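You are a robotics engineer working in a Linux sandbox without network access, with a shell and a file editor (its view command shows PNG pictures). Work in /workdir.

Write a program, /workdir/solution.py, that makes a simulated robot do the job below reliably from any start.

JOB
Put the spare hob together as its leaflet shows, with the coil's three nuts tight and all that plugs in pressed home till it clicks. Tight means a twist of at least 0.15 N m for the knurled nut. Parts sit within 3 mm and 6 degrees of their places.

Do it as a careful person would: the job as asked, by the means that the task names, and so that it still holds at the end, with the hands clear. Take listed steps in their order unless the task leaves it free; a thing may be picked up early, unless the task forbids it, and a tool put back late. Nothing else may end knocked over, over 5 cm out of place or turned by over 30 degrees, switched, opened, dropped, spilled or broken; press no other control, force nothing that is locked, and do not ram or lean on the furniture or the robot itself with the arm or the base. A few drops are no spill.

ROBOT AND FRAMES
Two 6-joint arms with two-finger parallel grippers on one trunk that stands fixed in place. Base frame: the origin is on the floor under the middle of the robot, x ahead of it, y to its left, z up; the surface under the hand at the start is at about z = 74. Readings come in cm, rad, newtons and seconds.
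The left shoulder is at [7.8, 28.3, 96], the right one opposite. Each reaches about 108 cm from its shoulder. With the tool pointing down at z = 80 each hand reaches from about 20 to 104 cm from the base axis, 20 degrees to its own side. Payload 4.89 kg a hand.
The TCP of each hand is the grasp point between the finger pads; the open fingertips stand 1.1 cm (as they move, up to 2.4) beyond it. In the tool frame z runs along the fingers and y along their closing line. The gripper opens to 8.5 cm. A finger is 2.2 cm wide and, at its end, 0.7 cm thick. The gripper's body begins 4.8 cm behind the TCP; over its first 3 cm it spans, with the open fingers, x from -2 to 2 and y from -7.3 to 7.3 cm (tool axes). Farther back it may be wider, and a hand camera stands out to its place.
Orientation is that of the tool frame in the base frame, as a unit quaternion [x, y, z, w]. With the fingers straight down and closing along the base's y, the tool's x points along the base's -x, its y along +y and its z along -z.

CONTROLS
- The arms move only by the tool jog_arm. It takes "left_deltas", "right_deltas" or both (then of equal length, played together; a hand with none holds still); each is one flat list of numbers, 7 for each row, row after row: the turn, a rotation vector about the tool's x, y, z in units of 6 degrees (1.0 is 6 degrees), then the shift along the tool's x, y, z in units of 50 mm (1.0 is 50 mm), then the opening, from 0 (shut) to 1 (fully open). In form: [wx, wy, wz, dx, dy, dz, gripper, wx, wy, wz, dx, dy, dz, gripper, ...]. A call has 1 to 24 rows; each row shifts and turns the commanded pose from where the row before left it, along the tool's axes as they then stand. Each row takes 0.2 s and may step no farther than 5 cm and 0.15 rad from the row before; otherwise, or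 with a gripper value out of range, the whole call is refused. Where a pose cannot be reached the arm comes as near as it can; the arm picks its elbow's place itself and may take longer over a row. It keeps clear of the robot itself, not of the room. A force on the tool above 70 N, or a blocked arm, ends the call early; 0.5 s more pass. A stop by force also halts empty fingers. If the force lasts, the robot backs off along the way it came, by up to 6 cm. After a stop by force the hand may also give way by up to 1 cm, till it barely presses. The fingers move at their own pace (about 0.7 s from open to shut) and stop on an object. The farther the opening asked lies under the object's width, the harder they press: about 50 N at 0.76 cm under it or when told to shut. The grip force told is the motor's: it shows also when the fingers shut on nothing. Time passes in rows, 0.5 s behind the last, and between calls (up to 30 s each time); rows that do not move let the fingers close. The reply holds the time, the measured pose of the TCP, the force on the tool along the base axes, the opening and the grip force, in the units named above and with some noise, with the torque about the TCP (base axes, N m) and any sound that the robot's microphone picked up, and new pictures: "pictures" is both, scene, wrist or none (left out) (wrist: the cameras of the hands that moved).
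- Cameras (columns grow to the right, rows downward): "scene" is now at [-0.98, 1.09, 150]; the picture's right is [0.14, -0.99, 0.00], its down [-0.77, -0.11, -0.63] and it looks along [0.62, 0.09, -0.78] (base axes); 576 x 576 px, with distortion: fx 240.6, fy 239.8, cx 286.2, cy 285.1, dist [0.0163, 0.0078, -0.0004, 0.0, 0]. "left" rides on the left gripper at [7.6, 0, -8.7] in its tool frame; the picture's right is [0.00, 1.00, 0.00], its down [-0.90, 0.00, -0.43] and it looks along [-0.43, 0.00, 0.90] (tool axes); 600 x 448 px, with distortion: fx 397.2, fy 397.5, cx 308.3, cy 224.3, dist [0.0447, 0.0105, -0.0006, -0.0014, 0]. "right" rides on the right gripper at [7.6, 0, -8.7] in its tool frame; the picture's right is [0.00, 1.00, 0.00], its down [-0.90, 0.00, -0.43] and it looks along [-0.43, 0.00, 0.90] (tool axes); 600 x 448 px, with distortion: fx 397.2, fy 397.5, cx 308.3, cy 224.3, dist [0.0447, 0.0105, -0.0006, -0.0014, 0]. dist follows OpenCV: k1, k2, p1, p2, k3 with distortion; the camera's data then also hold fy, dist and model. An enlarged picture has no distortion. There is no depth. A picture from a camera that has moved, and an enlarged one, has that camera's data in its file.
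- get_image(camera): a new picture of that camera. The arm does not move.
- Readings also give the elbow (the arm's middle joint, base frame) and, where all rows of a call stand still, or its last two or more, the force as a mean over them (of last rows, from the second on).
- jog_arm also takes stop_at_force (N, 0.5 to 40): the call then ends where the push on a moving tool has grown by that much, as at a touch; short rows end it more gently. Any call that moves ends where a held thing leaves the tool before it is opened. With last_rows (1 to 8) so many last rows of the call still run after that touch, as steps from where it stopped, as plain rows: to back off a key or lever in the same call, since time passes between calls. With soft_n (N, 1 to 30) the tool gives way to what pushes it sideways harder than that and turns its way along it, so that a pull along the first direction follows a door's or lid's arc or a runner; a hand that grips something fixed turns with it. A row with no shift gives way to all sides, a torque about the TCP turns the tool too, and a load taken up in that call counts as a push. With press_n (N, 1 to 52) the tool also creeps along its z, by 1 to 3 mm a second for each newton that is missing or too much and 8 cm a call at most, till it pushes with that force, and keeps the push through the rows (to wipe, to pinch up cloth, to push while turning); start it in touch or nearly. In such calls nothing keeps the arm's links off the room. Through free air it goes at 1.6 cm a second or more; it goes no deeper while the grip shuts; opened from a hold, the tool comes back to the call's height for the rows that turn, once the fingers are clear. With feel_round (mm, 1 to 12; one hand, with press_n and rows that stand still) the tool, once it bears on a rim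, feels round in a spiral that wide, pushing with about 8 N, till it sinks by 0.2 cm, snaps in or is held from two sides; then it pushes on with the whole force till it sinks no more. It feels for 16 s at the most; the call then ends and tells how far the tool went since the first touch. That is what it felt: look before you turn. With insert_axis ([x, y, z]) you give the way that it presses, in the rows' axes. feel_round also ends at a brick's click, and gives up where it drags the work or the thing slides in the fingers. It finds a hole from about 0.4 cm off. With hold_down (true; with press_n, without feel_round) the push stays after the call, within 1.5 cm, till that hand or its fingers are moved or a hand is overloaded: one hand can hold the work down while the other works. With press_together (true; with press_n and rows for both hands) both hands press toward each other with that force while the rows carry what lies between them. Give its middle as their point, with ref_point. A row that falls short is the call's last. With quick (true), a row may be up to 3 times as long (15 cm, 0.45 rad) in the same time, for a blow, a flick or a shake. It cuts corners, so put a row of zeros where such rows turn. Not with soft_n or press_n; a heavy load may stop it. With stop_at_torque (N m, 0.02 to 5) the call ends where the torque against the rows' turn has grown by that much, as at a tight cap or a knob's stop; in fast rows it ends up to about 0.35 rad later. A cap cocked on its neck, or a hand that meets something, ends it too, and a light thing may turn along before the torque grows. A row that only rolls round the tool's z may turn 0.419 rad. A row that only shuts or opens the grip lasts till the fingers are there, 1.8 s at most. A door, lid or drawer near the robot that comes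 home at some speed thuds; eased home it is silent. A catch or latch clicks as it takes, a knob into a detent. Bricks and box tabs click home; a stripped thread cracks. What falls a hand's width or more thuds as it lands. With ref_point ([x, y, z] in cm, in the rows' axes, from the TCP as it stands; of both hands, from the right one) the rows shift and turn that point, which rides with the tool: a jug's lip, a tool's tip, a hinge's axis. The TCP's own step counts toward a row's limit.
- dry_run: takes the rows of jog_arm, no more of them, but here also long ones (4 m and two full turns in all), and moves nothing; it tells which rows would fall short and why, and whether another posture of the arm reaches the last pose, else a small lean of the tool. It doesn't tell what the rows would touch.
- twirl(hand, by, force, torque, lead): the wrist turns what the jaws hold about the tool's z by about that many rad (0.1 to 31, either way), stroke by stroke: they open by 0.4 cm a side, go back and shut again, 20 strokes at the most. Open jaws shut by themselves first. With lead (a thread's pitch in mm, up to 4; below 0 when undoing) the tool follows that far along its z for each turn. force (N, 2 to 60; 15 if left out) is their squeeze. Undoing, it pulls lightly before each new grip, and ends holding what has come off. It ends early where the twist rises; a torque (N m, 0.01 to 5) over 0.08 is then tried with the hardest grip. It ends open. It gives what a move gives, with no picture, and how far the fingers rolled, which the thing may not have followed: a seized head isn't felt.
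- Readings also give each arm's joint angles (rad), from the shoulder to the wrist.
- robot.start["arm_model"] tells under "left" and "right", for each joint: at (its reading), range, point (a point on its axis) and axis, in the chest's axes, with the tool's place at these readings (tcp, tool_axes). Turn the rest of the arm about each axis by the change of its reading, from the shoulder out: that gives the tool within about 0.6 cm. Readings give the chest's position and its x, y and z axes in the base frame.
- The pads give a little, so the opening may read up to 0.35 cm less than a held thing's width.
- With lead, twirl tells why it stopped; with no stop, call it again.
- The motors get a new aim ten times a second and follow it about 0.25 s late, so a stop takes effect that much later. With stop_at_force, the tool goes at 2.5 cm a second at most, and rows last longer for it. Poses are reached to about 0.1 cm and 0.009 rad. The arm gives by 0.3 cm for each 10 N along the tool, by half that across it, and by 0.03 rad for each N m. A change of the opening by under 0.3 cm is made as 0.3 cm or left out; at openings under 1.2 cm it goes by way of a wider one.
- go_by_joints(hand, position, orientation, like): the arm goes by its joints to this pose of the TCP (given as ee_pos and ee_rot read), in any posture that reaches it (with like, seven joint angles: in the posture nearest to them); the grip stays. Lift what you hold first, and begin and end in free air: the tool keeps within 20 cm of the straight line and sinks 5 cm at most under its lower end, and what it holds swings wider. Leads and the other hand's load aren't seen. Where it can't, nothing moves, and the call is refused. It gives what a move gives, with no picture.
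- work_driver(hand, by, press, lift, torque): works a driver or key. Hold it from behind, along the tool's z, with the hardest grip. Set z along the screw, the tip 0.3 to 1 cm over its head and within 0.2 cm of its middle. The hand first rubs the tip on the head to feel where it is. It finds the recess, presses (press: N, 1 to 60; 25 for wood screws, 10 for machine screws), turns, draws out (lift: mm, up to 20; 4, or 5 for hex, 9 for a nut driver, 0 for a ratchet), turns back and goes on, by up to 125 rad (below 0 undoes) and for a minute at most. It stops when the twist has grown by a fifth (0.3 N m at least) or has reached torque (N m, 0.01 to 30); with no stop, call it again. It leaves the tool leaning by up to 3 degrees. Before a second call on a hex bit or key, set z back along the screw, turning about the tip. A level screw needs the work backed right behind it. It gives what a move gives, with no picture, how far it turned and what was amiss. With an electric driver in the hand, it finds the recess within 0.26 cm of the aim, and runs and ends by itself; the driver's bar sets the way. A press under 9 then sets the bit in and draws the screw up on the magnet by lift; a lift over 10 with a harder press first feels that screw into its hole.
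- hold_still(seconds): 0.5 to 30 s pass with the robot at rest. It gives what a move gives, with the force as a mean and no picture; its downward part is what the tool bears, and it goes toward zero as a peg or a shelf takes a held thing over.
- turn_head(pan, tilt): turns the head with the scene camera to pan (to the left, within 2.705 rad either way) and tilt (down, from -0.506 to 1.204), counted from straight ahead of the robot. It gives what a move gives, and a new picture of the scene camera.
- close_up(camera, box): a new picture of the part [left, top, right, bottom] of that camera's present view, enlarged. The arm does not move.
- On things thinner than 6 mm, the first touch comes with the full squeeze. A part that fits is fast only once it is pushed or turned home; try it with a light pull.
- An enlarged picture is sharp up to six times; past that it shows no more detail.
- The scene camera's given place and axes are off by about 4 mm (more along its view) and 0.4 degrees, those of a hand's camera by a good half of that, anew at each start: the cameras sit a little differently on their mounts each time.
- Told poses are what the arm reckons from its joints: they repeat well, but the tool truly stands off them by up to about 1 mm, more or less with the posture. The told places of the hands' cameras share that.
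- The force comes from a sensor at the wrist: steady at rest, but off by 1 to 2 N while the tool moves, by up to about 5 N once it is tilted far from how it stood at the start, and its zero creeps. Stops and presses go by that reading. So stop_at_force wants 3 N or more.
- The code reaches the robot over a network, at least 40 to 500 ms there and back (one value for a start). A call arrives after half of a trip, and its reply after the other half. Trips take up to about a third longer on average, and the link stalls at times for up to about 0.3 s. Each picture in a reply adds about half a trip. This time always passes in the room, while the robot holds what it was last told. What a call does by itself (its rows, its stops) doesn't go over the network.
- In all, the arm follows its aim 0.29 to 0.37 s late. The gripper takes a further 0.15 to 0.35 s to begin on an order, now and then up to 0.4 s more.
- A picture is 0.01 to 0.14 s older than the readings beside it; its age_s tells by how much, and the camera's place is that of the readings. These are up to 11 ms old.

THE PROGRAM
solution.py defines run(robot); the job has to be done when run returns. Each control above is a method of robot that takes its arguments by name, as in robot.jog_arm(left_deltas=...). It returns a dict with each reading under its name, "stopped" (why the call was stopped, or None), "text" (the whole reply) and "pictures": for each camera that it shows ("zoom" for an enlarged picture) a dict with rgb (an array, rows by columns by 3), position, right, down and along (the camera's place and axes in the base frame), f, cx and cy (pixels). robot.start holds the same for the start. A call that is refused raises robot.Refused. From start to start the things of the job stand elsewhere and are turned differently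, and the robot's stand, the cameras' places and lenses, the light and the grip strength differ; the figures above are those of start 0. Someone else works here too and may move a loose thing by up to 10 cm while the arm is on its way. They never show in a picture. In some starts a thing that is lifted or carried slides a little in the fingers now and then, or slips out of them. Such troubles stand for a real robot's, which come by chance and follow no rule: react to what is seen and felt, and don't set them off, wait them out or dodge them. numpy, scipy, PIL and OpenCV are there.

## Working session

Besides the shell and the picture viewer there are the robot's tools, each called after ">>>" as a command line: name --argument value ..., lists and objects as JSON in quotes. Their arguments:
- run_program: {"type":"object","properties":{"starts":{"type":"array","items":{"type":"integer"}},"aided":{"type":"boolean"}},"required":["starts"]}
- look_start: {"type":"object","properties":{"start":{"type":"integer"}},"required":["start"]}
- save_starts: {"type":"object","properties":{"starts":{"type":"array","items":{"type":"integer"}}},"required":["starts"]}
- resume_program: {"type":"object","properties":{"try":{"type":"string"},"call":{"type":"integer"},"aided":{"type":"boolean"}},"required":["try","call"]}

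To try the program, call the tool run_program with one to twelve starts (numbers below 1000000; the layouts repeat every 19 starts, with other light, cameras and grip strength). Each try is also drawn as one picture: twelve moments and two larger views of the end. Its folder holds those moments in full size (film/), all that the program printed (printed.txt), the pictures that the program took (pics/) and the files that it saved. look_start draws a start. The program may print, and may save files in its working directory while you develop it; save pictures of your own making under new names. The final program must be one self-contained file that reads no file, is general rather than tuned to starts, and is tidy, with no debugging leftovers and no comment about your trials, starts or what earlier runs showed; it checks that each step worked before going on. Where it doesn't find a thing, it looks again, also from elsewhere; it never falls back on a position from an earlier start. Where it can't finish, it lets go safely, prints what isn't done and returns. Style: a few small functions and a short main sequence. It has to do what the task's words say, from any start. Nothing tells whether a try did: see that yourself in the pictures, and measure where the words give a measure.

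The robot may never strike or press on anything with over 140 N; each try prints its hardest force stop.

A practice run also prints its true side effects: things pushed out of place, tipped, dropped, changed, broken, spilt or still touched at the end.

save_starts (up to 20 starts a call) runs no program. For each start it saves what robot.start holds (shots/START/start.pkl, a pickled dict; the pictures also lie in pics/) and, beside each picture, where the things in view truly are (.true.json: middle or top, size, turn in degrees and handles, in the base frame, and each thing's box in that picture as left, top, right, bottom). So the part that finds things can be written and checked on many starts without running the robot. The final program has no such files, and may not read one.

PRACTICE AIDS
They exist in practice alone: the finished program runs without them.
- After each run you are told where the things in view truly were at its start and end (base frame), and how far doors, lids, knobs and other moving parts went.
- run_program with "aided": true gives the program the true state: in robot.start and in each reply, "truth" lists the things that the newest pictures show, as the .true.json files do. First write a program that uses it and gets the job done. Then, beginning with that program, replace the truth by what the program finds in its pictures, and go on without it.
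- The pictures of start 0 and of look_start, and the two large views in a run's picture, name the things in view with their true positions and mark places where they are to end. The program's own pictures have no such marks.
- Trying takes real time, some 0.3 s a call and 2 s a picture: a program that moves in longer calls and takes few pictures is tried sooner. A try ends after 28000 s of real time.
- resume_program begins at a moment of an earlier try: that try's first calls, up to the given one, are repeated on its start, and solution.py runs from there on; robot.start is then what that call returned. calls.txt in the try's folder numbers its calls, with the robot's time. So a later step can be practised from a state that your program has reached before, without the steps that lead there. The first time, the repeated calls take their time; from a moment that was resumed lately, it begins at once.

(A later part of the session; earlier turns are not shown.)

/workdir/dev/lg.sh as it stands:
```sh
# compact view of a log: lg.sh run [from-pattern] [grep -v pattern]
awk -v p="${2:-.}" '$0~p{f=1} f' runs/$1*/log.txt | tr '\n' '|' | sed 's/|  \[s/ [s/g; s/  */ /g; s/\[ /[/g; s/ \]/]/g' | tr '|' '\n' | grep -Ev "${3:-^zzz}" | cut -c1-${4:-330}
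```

>>> run_program --starts '[38,39,40,41,43,44]' --aided true

```text
start 38: the program ran to its end; ended at 2915 s after 1494 calls; force stops 0; side effects: none; picture: runs/032_start38/film.png
truly, at the start (base frame, cm): fan middle [67.8, -12.7, 74.7], turned 96.0 degrees; heat sink middle [92.6, -28.7, 75.2], turned -175.0 degrees; copper choke middle [47.6, 14.1, 74.7], turned -77.0 degrees; copper coil middle [82.4, -9.9, 74.9], turned -99.0 degrees; white spacer middle [50.2, -20.1, 75.4], turned -115.0 degrees; white spacer middle [84.5, -32.2, 75.4], turned -63.0 degrees; white spacer middle [82.5, -25.7, 75.4], turned 78.0 degrees; glass-topped cover middle [75.9, 46.7, 77.7], turned 87.0 degrees; black capacitor middle [87.8, 19.0, 74.8], turned 105.0 degrees; black capacitor middle [69.9, -23.6, 74.8], turned 40.0 degrees; blue relay middle [48.4, -26.1, 74.9], turned -9.0 degrees; yellow filter middle [49.8, -30.4, 74.6], turned 62.0 degrees; fuse middle [60.8, 47.8, 75.2], turned -90.0 degrees; control board middle [45.6, 25.2, 75.2], turned 45.0 degrees; knurled nut middle [59.7, -5.0, 74.7], turned -84.0 degrees; knurled nut middle [45.5, -8.3, 74.7], turned -143.0 degrees
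truly, at the end (base frame, cm): fan middle [63.9, -5.9, 74.7], turned 135.0 degrees; heat sink middle [45.9, -2.1, 75.2], turned 180.0 degrees; copper choke middle [45.9, 16.0, 74.7], turned 117.0 degrees; copper coil middle [82.0, -9.9, 74.9], turned -90.0 degrees; white spacer middle [38.6, 9.9, 74.8], turned -180.0 degrees; white spacer middle [84.5, -32.2, 75.4], turned -63.0 degrees; white spacer middle [82.5, -25.7, 75.4], turned 78.0 degrees; glass-topped cover middle [80.1, 42.0, 77.7], turned 150.0 degrees; black capacitor middle [50.0, 10.1, 75.1], turned -180.0 degrees; black capacitor middle [69.9, -23.6, 74.8], turned 40.0 degrees; blue relay middle [49.9, 4.0, 74.9], turned 89.0 degrees; yellow filter middle [54.0, 15.9, 74.8], turned 45.0 degrees; fuse middle [41.9, 21.9, 74.3], turned -90.0 degrees; control board middle [52.0, 34.0, 77.4], turned 0.0 degrees; knurled nut middle [43.9, 4.0, 74.7], turned -38.0 degrees; knurled nut middle [54.0, -1.9, 74.7], turned -137.0 degrees
Trying again: test drop.
Trying again: something slipped out of the left hand.
Trying again: test drop.
Trying again: something slipped out of the right hand.
Trying again: the hand does not hold the red cap.
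Trying again: the hand does not hold the red cap.
Trying again: the hand does not hold the red cap.
Trying again: test drop.
Trying again: test drop.
Trying again: something slipped out of the right hand.
Trying again: test drop.
Trying again: test drop.
Trying again: test drop.
Trying again: something slipped out of the right hand.
Trying again: test drop.
Trying again: test drop.
Trying again: test drop.
Trying again: something slipped out of the left hand.
Trying again: test drop.
Trying again: test drop.
Trying again: test drop.
Trying again: test drop.
Trying again: test drop.
Trying again: the hand does not hold the knob.
Trying again: the knob is not where it was.
Trying again: test drop.
Trying again: test drop.
Trying again: test drop.
Trying again: test drop.
Trying again: test drop.
Trying again: test drop.
Trying again: test drop.
lost []

start 39: the program ran to its end; ended at 1825 s after 939 calls; force stops 1, the hardest at 70 N; side effects: none; picture: runs/032_start39/film.png
truly, at the start (base frame, cm): fan middle [87.2, -20.9, 74.7], turned 0.0 degrees; heat sink middle [77.4, -15.5, 75.2], turned 72.0 degrees; copper choke middle [67.3, 15.2, 74.7], turned -35.0 degrees; copper coil middle [99.5, -8.6, 74.9], turned -92.0 degrees; white spacer middle [60.6, -2.5, 75.4], turned -32.0 degrees; white spacer middle [77.0, -6.7, 75.4], turned 137.0 degrees; white spacer middle [81.9, -8.5, 75.4], turned -12.0 degrees; glass-topped cover middle [94.5, 38.3, 77.7], turned 2.0 degrees; black capacitor middle [68.9, -32.3, 74.8], turned -123.0 degrees; black capacitor middle [86.4, -10.2, 74.8], turned 162.0 degrees; blue relay middle [68.1, -22.0, 74.9], turned -160.0 degrees; yellow filter middle [81.1, -25.3, 74.6], turned 168.0 degrees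; fuse middle [75.8, 47.8, 75.2], turned -90.0 degrees; control board middle [68.3, 3.7, 75.2], turned -88.0 degrees; knurled nut middle [74.7, -25.5, 74.7], turned -105.0 degrees; knurled nut middle [65.6, -14.6, 74.7], turned -96.0 degrees
truly, at the end (base frame, cm): fan middle [77.9, -20.0, 74.7], turned 0.0 degrees; heat sink middle [62.0, 41.9, 75.2], turned 45.0 degrees; copper choke middle [58.0, 8.0, 74.7], turned -29.0 degrees; copper coil middle [55.9, -18.1, 74.9], turned 135.0 degrees; white spacer middle [58.0, -7.9, 75.4], turned -38.0 degrees; white spacer middle [74.9, -4.3, 75.4], turned 130.0 degrees; white spacer middle [89.3, -10.8, 74.8], turned -95.0 degrees; glass-topped cover middle [94.5, 38.3, 77.7], turned 2.0 degrees; black capacitor middle [68.9, -32.3, 74.8], turned -123.0 degrees; black capacitor middle [62.3, 3.8, 75.1], turned -45.0 degrees; blue relay middle [52.0, 5.9, 74.9], turned 135.0 degrees; yellow filter middle [62.0, 11.9, 74.8], turned 90.0 degrees; fuse middle [70.0, 32.0, 74.3], turned -90.0 degrees; control board middle [58.1, 24.0, 77.4], turned -90.0 degrees; knurled nut middle [56.0, 2.0, 74.7], turned -115.0 degrees; knurled nut middle [65.6, -14.6, 74.7], turned -96.0 degrees
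Trying again: test drop.
Trying again: test drop.
Trying again: test drop.
Trying again: test drop.
Trying again: test drop.
Trying again: test drop.
Trying again: test drop.
Trying again: test drop.
Trying again: test drop.
Trying again: something slipped out of the left hand.
Trying again: test drop.
Trying again: test drop.
Trying again: test drop.
Trying again: the hand does not hold the fuse.
Trying again: test drop.
Trying again: test drop.
Trying again: something slipped out of the left hand.
lost ['red cap']

start 40: the program ran to its end; ended at 3024 s after 1703 calls; force stops 0; side effects: none; picture: runs/032_start40/film.png
truly, at the start (base frame, cm): fan middle [83.9, -24.9, 74.7], turned -72.0 degrees; heat sink middle [84.5, -32.2, 75.2], turned 161.0 degrees; copper choke middle [56.1, 6.1, 74.7], turned 156.0 degrees; copper coil middle [87.9, -8.0, 74.9], turned -80.0 degrees; white spacer middle [72.5, -0.2, 75.4], turned 146.0 degrees; white spacer middle [59.7, -40.8, 75.4], turned -163.0 degrees; white spacer middle [72.5, -14.0, 75.4], turned -27.0 degrees; glass-topped cover middle [82.4, 43.1, 77.7], turned -109.0 degrees; black capacitor middle [54.8, -12.2, 74.8], turned 48.0 degrees; black capacitor middle [69.3, -8.4, 74.8], turned -21.0 degrees; blue relay middle [94.8, -24.5, 74.9], turned 57.0 degrees; yellow filter middle [64.4, -13.8, 74.6], turned -17.0 degrees; fuse middle [65.8, 47.8, 75.2], turned -90.0 degrees; control board middle [50.7, 20.1, 75.2], turned -81.0 degrees; knurled nut middle [63.9, -21.7, 74.7], turned 165.0 degrees; knurled nut middle [70.8, -19.6, 74.7], turned -176.0 degrees
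truly, at the end (base frame, cm): fan middle [46.0, -10.0, 74.7], turned -90.0 degrees; heat sink middle [52.0, 40.0, 75.2], turned 89.0 degrees; copper choke middle [52.9, 7.1, 74.7], turned 117.0 degrees; copper coil middle [50.1, -24.1, 74.9], turned -180.0 degrees; white spacer middle [46.0, -2.0, 75.4], turned -141.0 degrees; white spacer middle [59.7, -40.8, 75.4], turned -163.0 degrees; white spacer middle [72.5, -14.0, 75.4], turned -27.0 degrees; glass-topped cover middle [82.4, 43.1, 77.7], turned -109.0 degrees; black capacitor middle [54.8, -12.2, 74.8], turned 48.0 degrees; black capacitor middle [64.0, -5.9, 75.1], turned -45.0 degrees; blue relay middle [44.0, 14.0, 74.9], turned 179.0 degrees; yellow filter middle [56.7, 10.3, 74.6], turned -1.0 degrees; fuse middle [56.0, 16.1, 74.3], turned -90.0 degrees; control board middle [52.1, 24.0, 77.4], turned -135.0 degrees; knurled nut middle [50.0, 14.0, 74.7], turned 162.0 degrees; knurled nut middle [70.8, -19.6, 74.7], turned -176.0 degrees
Trying again: test drop.
Trying again: test drop.
Trying again: test drop.
Trying again: test drop.
Trying again: the knob is not where it was.
Trying again: the knob is not where it was.
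Trying again: test drop.
Trying again: test drop.
Trying again: test drop.
Trying again: test drop.
Trying again: the heat sink is not where it was.
Trying again: test drop.
Trying again: test drop.
Trying again: test drop.
Trying again: test drop.
Trying again: test drop.
Trying again: test drop.
Trying again: test drop.
Trying again: test drop.
Trying again: test drop.
Trying again: test drop.
Trying again: test drop.
Trying again: test drop.
Trying again: the fingers met something at the choke.
Trying again: the fingers met something at the choke.
Trying again: the fingers met something at the choke.
Trying again: test drop.
lost ['filter', 'choke']

start 41: the program ran to its end; ended at 2212 s after 1343 calls; force stops 0; side effects: none; picture: runs/032_start41/film.png
truly, at the start (base frame, cm): fan middle [84.8, 6.7, 74.7], turned -75.0 degrees; heat sink middle [61.1, -7.3, 75.2], turned 145.0 degrees; copper choke middle [67.7, -34.8, 74.7], turned -7.0 degrees; copper coil middle [75.8, -12.2, 74.9], turned -96.0 degrees; white spacer middle [57.0, -15.0, 75.4], turned -111.0 degrees; white spacer middle [50.7, 1.2, 75.4], turned 125.0 degrees; white spacer middle [50.7, 17.0, 75.4], turned -53.0 degrees; glass-topped cover middle [73.3, 36.2, 77.7], turned 91.0 degrees; black capacitor middle [89.6, -17.7, 74.8], turned -41.0 degrees; black capacitor middle [55.7, -25.5, 74.8], turned -159.0 degrees; blue relay middle [41.3, -37.4, 74.9], turned -121.0 degrees; yellow filter middle [46.9, -19.7, 74.6], turned 41.0 degrees; control board middle [62.8, 54.7, 75.2], turned 157.0 degrees; knurled nut middle [52.9, -12.5, 74.7], turned 143.0 degrees; knurled nut middle [60.5, -23.8, 74.7], turned -148.0 degrees; knurled nut middle [78.2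, -35.6, 74.7], turned 170.0 degrees
truly, at the end (base frame, cm): 
Trying again: test drop.
Trying again: test drop.
Trying again: test drop.
Trying again: the hand does not hold the red cap.
Trying again: the hand does not hold the red cap.
Trying again: the hand does not hold the red cap.
Trying again: something slipped out of the left hand.
Trying again: something slipped out of the right hand.
Trying again: the hand does not hold the red cap.
Trying again: the hand does not hold the red cap.
Trying again: the hand does not hold the red cap.
Trying again: test drop.
Trying again: test drop.
Trying again: test drop.
Trying again: test drop.
Trying again: test drop.
Trying again: test drop.
Trying again: test drop.
Trying again: something slipped out of the left hand.
Trying again: test drop.
Trying again: the hand does not hold the fuse in its cradle.
Trying again: the hand does not hold the fuse in its cradle.
Trying again: test drop.
Trying again: test drop.
Trying again: test drop.
Trying again: test drop.
Trying again: test drop.
Trying again: test drop.
Trying again: test drop.
Trying again: test drop.
Trying again: test drop.
Trying again: test drop.
Trying again: test drop.
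Trying again: test drop.
Trying again: something slipped out of the left hand.
Trying again: test drop.
Trying again: test drop.
lost ['red cap']

start 43: the program ran to its end; ended at 2268 s after 1265 calls; force stops 0; side effects: none; picture: runs/032_start43/film.png
truly, at the start (base frame, cm): fan middle [91.2, -29.5, 74.7], turned 104.0 degrees; heat sink middle [40.9, -26.5, 75.2], turned 94.0 degrees; copper choke middle [62.8, -19.3, 74.7], turned 110.0 degrees; copper coil middle [78.3, -8.6, 74.9], turned -93.0 degrees; white spacer middle [70.5, -27.4, 75.4], turned -69.0 degrees; white spacer middle [43.3, -12.3, 75.4], turned 62.0 degrees; white spacer middle [50.1, 6.4, 75.4], turned 91.0 degrees; glass-topped cover middle [72.9, 44.6, 77.7], turned -91.0 degrees; black capacitor middle [65.2, -3.8, 74.8], turned 13.0 degrees; black capacitor middle [69.0, -34.4, 74.8], turned -75.0 degrees; blue relay middle [51.9, 2.2, 74.9], turned -36.0 degrees; yellow filter middle [59.9, -12.1, 74.6], turned 141.0 degrees; fuse middle [55.8, 47.8, 75.2], turned -90.0 degrees; control board middle [41.1, 17.5, 75.2], turned -57.0 degrees; knurled nut middle [66.4, 28.2, 74.7], turned 16.0 degrees; knurled nut middle [82.1, 23.3, 74.7], turned -105.0 degrees
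truly, at the end (base frame, cm): fan middle [38.0, -6.0, 74.7], turned 90.0 degrees; heat sink middle [56.0, -4.0, 75.2], turned 90.0 degrees; copper choke middle [54.0, -14.0, 74.7], turned 98.0 degrees; copper coil middle [76.1, -20.2, 74.9], turned -135.0 degrees; white spacer middle [42.0, 2.0, 75.4], turned -167.0 degrees; white spacer middle [43.3, -12.3, 75.4], turned 62.0 degrees; white spacer middle [50.1, 6.4, 75.4], turned 91.0 degrees; glass-topped cover middle [72.9, 44.6, 77.7], turned -91.0 degrees; black capacitor middle [65.2, -3.8, 74.8], turned 13.0 degrees; black capacitor middle [50.0, 12.0, 75.1], turned 180.0 degrees; blue relay middle [48.0, -2.1, 74.9], turned -135.0 degrees; yellow filter middle [44.0, 8.0, 74.8], turned 90.0 degrees; fuse middle [35.9, 12.0, 74.3], turned -90.0 degrees; control board middle [40.0, 24.0, 77.4], turned -180.0 degrees; knurled nut middle [36.0, 2.0, 74.7], turned 2.0 degrees; knurled nut middle [82.1, 23.3, 74.7], turned -105.0 degrees
Trying again: test drop.
Trying again: test drop.
Trying again: test drop.
Trying again: something slipped out of the left hand.
Trying again: test drop.
Trying again: the left hand was held up on its way (None).
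Trying again: test drop.
Trying again: test drop.
Trying again: test drop.
Trying again: test drop.
Trying again: test drop.
Trying again: test drop.
Trying again: test drop.
Trying again: test drop.
Trying again: test drop.
Trying again: test drop.
Trying again: test drop.
Trying again: test drop.
Trying again: test drop.
Trying again: test drop.
Trying again: test drop.
Trying again: something slipped out of the left hand.
Trying again: test drop.
Trying again: something slipped out of the left hand.
Trying again: test drop.
Trying again: test drop.
Trying again: test drop.
Trying again: the hand does not hold the fuse.
Trying again: test drop.
lost []

start 44: the program ran to its end; ended at 2679 s after 1508 calls; force stops 0; side effects: none; picture: runs/032_start44/film.png
truly, at the start (base frame, cm): fan middle [73.7, -19.7, 74.7], turned -148.0 degrees; heat sink middle [65.6, -28.8, 75.2], turned -7.0 degrees; copper choke middle [53.5, 18.2, 74.7], turned -96.0 degrees; copper coil middle [88.5, -12.2, 74.9], turned -91.0 degrees; white spacer middle [76.4, -10.0, 75.4], turned 12.0 degrees; white spacer middle [46.4, -32.8, 75.4], turned 82.0 degrees; white spacer middle [65.8, 0.2, 75.4], turned 130.0 degrees; glass-topped cover middle [82.6, 43.6, 77.7], turned -106.0 degrees; black capacitor middle [55.4, -11.1, 74.8], turned 142.0 degrees; black capacitor middle [53.5, -0.7, 74.8], turned -10.0 degrees; blue relay middle [59.3, -2.9, 74.9], turned -38.0 degrees; yellow filter middle [73.7, -35.1, 74.6], turned -112.0 degrees; fuse middle [65.8, 47.8, 75.2], turned -90.0 degrees; control board middle [59.6, 43.5, 75.2], turned 60.0 degrees; knurled nut middle [57.5, 9.9, 74.7], turned -118.0 degrees; knurled nut middle [84.6, -23.9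, 74.7], turned -171.0 degrees
truly, at the end (base frame, cm): 
Trying again: something slipped out of the left hand.
Trying again: test drop.
Trying again: test drop.
Trying again: test drop.
Trying again: test drop.
Trying again: test drop.
Trying again: test drop.
Trying again: something slipped out of the right hand.
Trying again: test drop.
Trying again: test drop.
Trying again: test drop.
Trying again: test drop.
Trying again: test drop.
Trying again: test drop.
Trying again: there is no free way for the left hand.
Trying again: the spacer is not where it was.
Trying again: test drop.
Trying again: test drop.
Trying again: the knob is not where it was.
Trying again: test drop.
Trying again: test drop.
Trying again: test drop.
Trying again: test drop.
Trying again: test drop.
Trying again: test drop.
lost ['red cap', 'coil', 'nut']
```

```bash
cd /workdir; cat runs/032*/log.txt | grep "^RESULT" | awk '{k=$2; if($3=="cap"||$3=="sink"||$3=="board"){s=$4;n=$5}else{s=$3;n=$4}; r[k]=r[k]" "(s=="ok"?n:"LOST")} END{for(k in r)print k,r[k]}'; grep -H "LOST\|70 N" runs/032*/log.txt | cut -c1-200
cat > dev/seg.sh <<'EOF'
# seg.sh RUN pattern nth: the log of the nth drop of a kind
bash dev/lg.sh $1 . "^(base|held|gripped|aim|real|holes|collar)" 400 | awk -v p="== DROP $2" -v n=$3 'index($0,p)==1{c++; f=(c==n)} f{print} /^RESULT/{f=0}' | sed "s/stopped in row/row/; s/; the commanded pose is now the measured one//; s/, None//g; s/\.0\b//g; s/\] \[s[0-9]*\]\( \[s[0-9]*\]\)* \[s/..s/" | cut -c1-${4:-210}
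EOF
bash dev/seg.sh 032_start41 "red cap" 1
```

```text
heat  2 2 3 2 1 1 1 1 1 1
spacer  1 2 1 1 2 1 1 1 2 1 2
fan  1 1 1 1 1 1 1 1 1 3
choke  1 1 1 1 LOST 1 1 1 1 1 1
relay  2 2 2 1 1 4 1 3 1 4 1
capacitor  2 2 2 1 2 1 1 1 1 2 1
nut  1 5 1 5 3 1 3 1 2 1 1 LOST
red  8 1 LOST 3 1 LOST 3 1 LOST
control  1 1 1 2 3 1 1 1 1
knob  1 3 1 4 1 2 2 4 2 3 2
filter  3 1 3 1 LOST 2 2 4 2 1 2
coil  1 1 1 1 1 1 1 LOST
fuse  3 2 1 3 2 1 2 1
runs/032_start39/log.txt:RESULT red cap LOST 1 not found
runs/032_start39/log.txt:   #805 jog_arm stopped in row 2 (left hand): the force on the tool passed its limit at 70 N (the readings are from after the stop); the commanded pose is now the measured one
runs/032_start40/log.txt:RESULT filter LOST 1 not found
runs/032_start40/log.txt:RESULT choke LOST 4 not found
runs/032_start41/log.txt:RESULT red cap LOST 11 attempts
runs/032_start44/log.txt:RESULT red cap LOST 1 not found
runs/032_start44/log.txt:RESULT coil LOST 0 there is no free way for the left hand
runs/032_start44/log.txt:RESULT nut LOST 0 there is no free way for the left hand
== DROP red cap call 276
MOVE left red cap 1 0.60 [61.92 -30.36 74.56] [50. 8.]
sight red cap 0.96 [-0.04 -0.04] -11.82 [s013]
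grip -0.01 1.68 1.68 39.80
dropped at [64.26 -18.29 85.93]
TROUBLE test drop [64.26 -18.29 85.93]
TRUTH set()
HUNTED 2 [(61, -22.8, 74.6, [0, 0, 1], 0.97)]
MOVE left red cap 1 0.60 [61.01 -22.81 74.56] [50. 8.]
sight red cap 0.97 [-0.02 0.03] 2.38 [s015]
rival 0.97 -1.00 1.00
MOVE right red cap 1 0.35 [60.99 -22.78 74.56] [49.44 8.]
sight red cap 0.93 [0.07 -0.05] -13.33 [s016]
rival 0.93 -1.00 -1.00
grip 0.01 0.79 1.68 0.00
TROUBLE the hand does not hold the red cap [60.76 -24.64 76.69]
MOVE left red cap 1 0.35 [61.24 -22.14 74.56] [49.6 7.6]
sight red cap 0.98 [0.06 0.02] 0.49 [s017]
rival 0.98 1.00 -1.00
grip -0.01 0.79 1.68 0.10
TROUBLE the hand does not hold the red cap [62.21 -20.59 76.66]
MOVE left red cap 1 0.35 [60.99 -22.67 74.56] [49.6 7.6]
sight red cap 0.98 [0.03 0.02] 2.74 [s018]
rival 0.98 1.00 -1.00
grip 0.02 0.84 1.68 0.10
TROUBLE the hand does not hold the red cap [61.96 -21. 76.7]
MOVE left red cap 1 0.35 [60.84 -23.17 74.56] [49.6 7.6]
sight red cap 0.94 [0. 0.03] 14.65 [s019]
rival 0.95 1.00 -1.00
 #340 jog_arm row 2 (left hand): the held thing left the tool
TROUBLE something slipped out of the left hand [61.4 -21.2 76.39]
MOVE right red cap 1 0.35 [57.95 -29.26 74.56] [49.44 8.]
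sight red cap 0.98 [0.12 -0.] 0.53 [s020]
rival 0.98 1.00 -1.00
 #352 jog_arm row 2 (right hand): the held thing left the tool
TROUBLE something slipped out of the right hand [59.85 -29.25 76.68]
MOVE left red cap 1 0.60 [56.03 -29.12 74.56] [50. 8.]
sight red cap 0.97 [0.01 0.03] 3.77 [s021]
rival 0.97 -1.00 1.00
MOVE right red cap 1 0.35 [56.04 -29.09 74.56] [49.44 8.]
sight red cap 0.93 [0.07 -0.07] -9.11 [s022]
rival 0.93 1.00 -1.00
grip 0.03 0.96 1.68 0.10
TROUBLE the hand does not hold the red cap [56. -31.02 76.71]
MOVE right red cap 1 0.25 [56.18 -28.55 74.56] [50. 8.]
sight red cap 0.96 [-0. -0.06] -11.80 [s023]
rival 0.96 1.00 -1.00
grip -0.01 1.68 1.68 36.80
put 0.42 [-1.1, 0.2, 1.5]
MOVE left red cap 1 0.35 [50. 8. 74.56] [49.44 8.]
sight red cap 0.97 [0.16 -0.07] -2.70 [s025]
rival 0.97 1.00 -1.00
grip 0.10 0.91 1.68 0.10
TROUBLE the hand does not hold the red cap [51.95 7.81 76.77]
MOVE left red cap 1 0.35 [49.63 7.96 74.56] [50. 8.56]
sight red cap 0.93 [0.02 -0.04] 1.15 [s026]
rival 0.93 1.00 -1.00
grip 0.05 0.84 1.68 0.20
TROUBLE the hand does not hold the red cap [50.34 6.2 76.75]
RESULT red cap LOST 11 attempts
```

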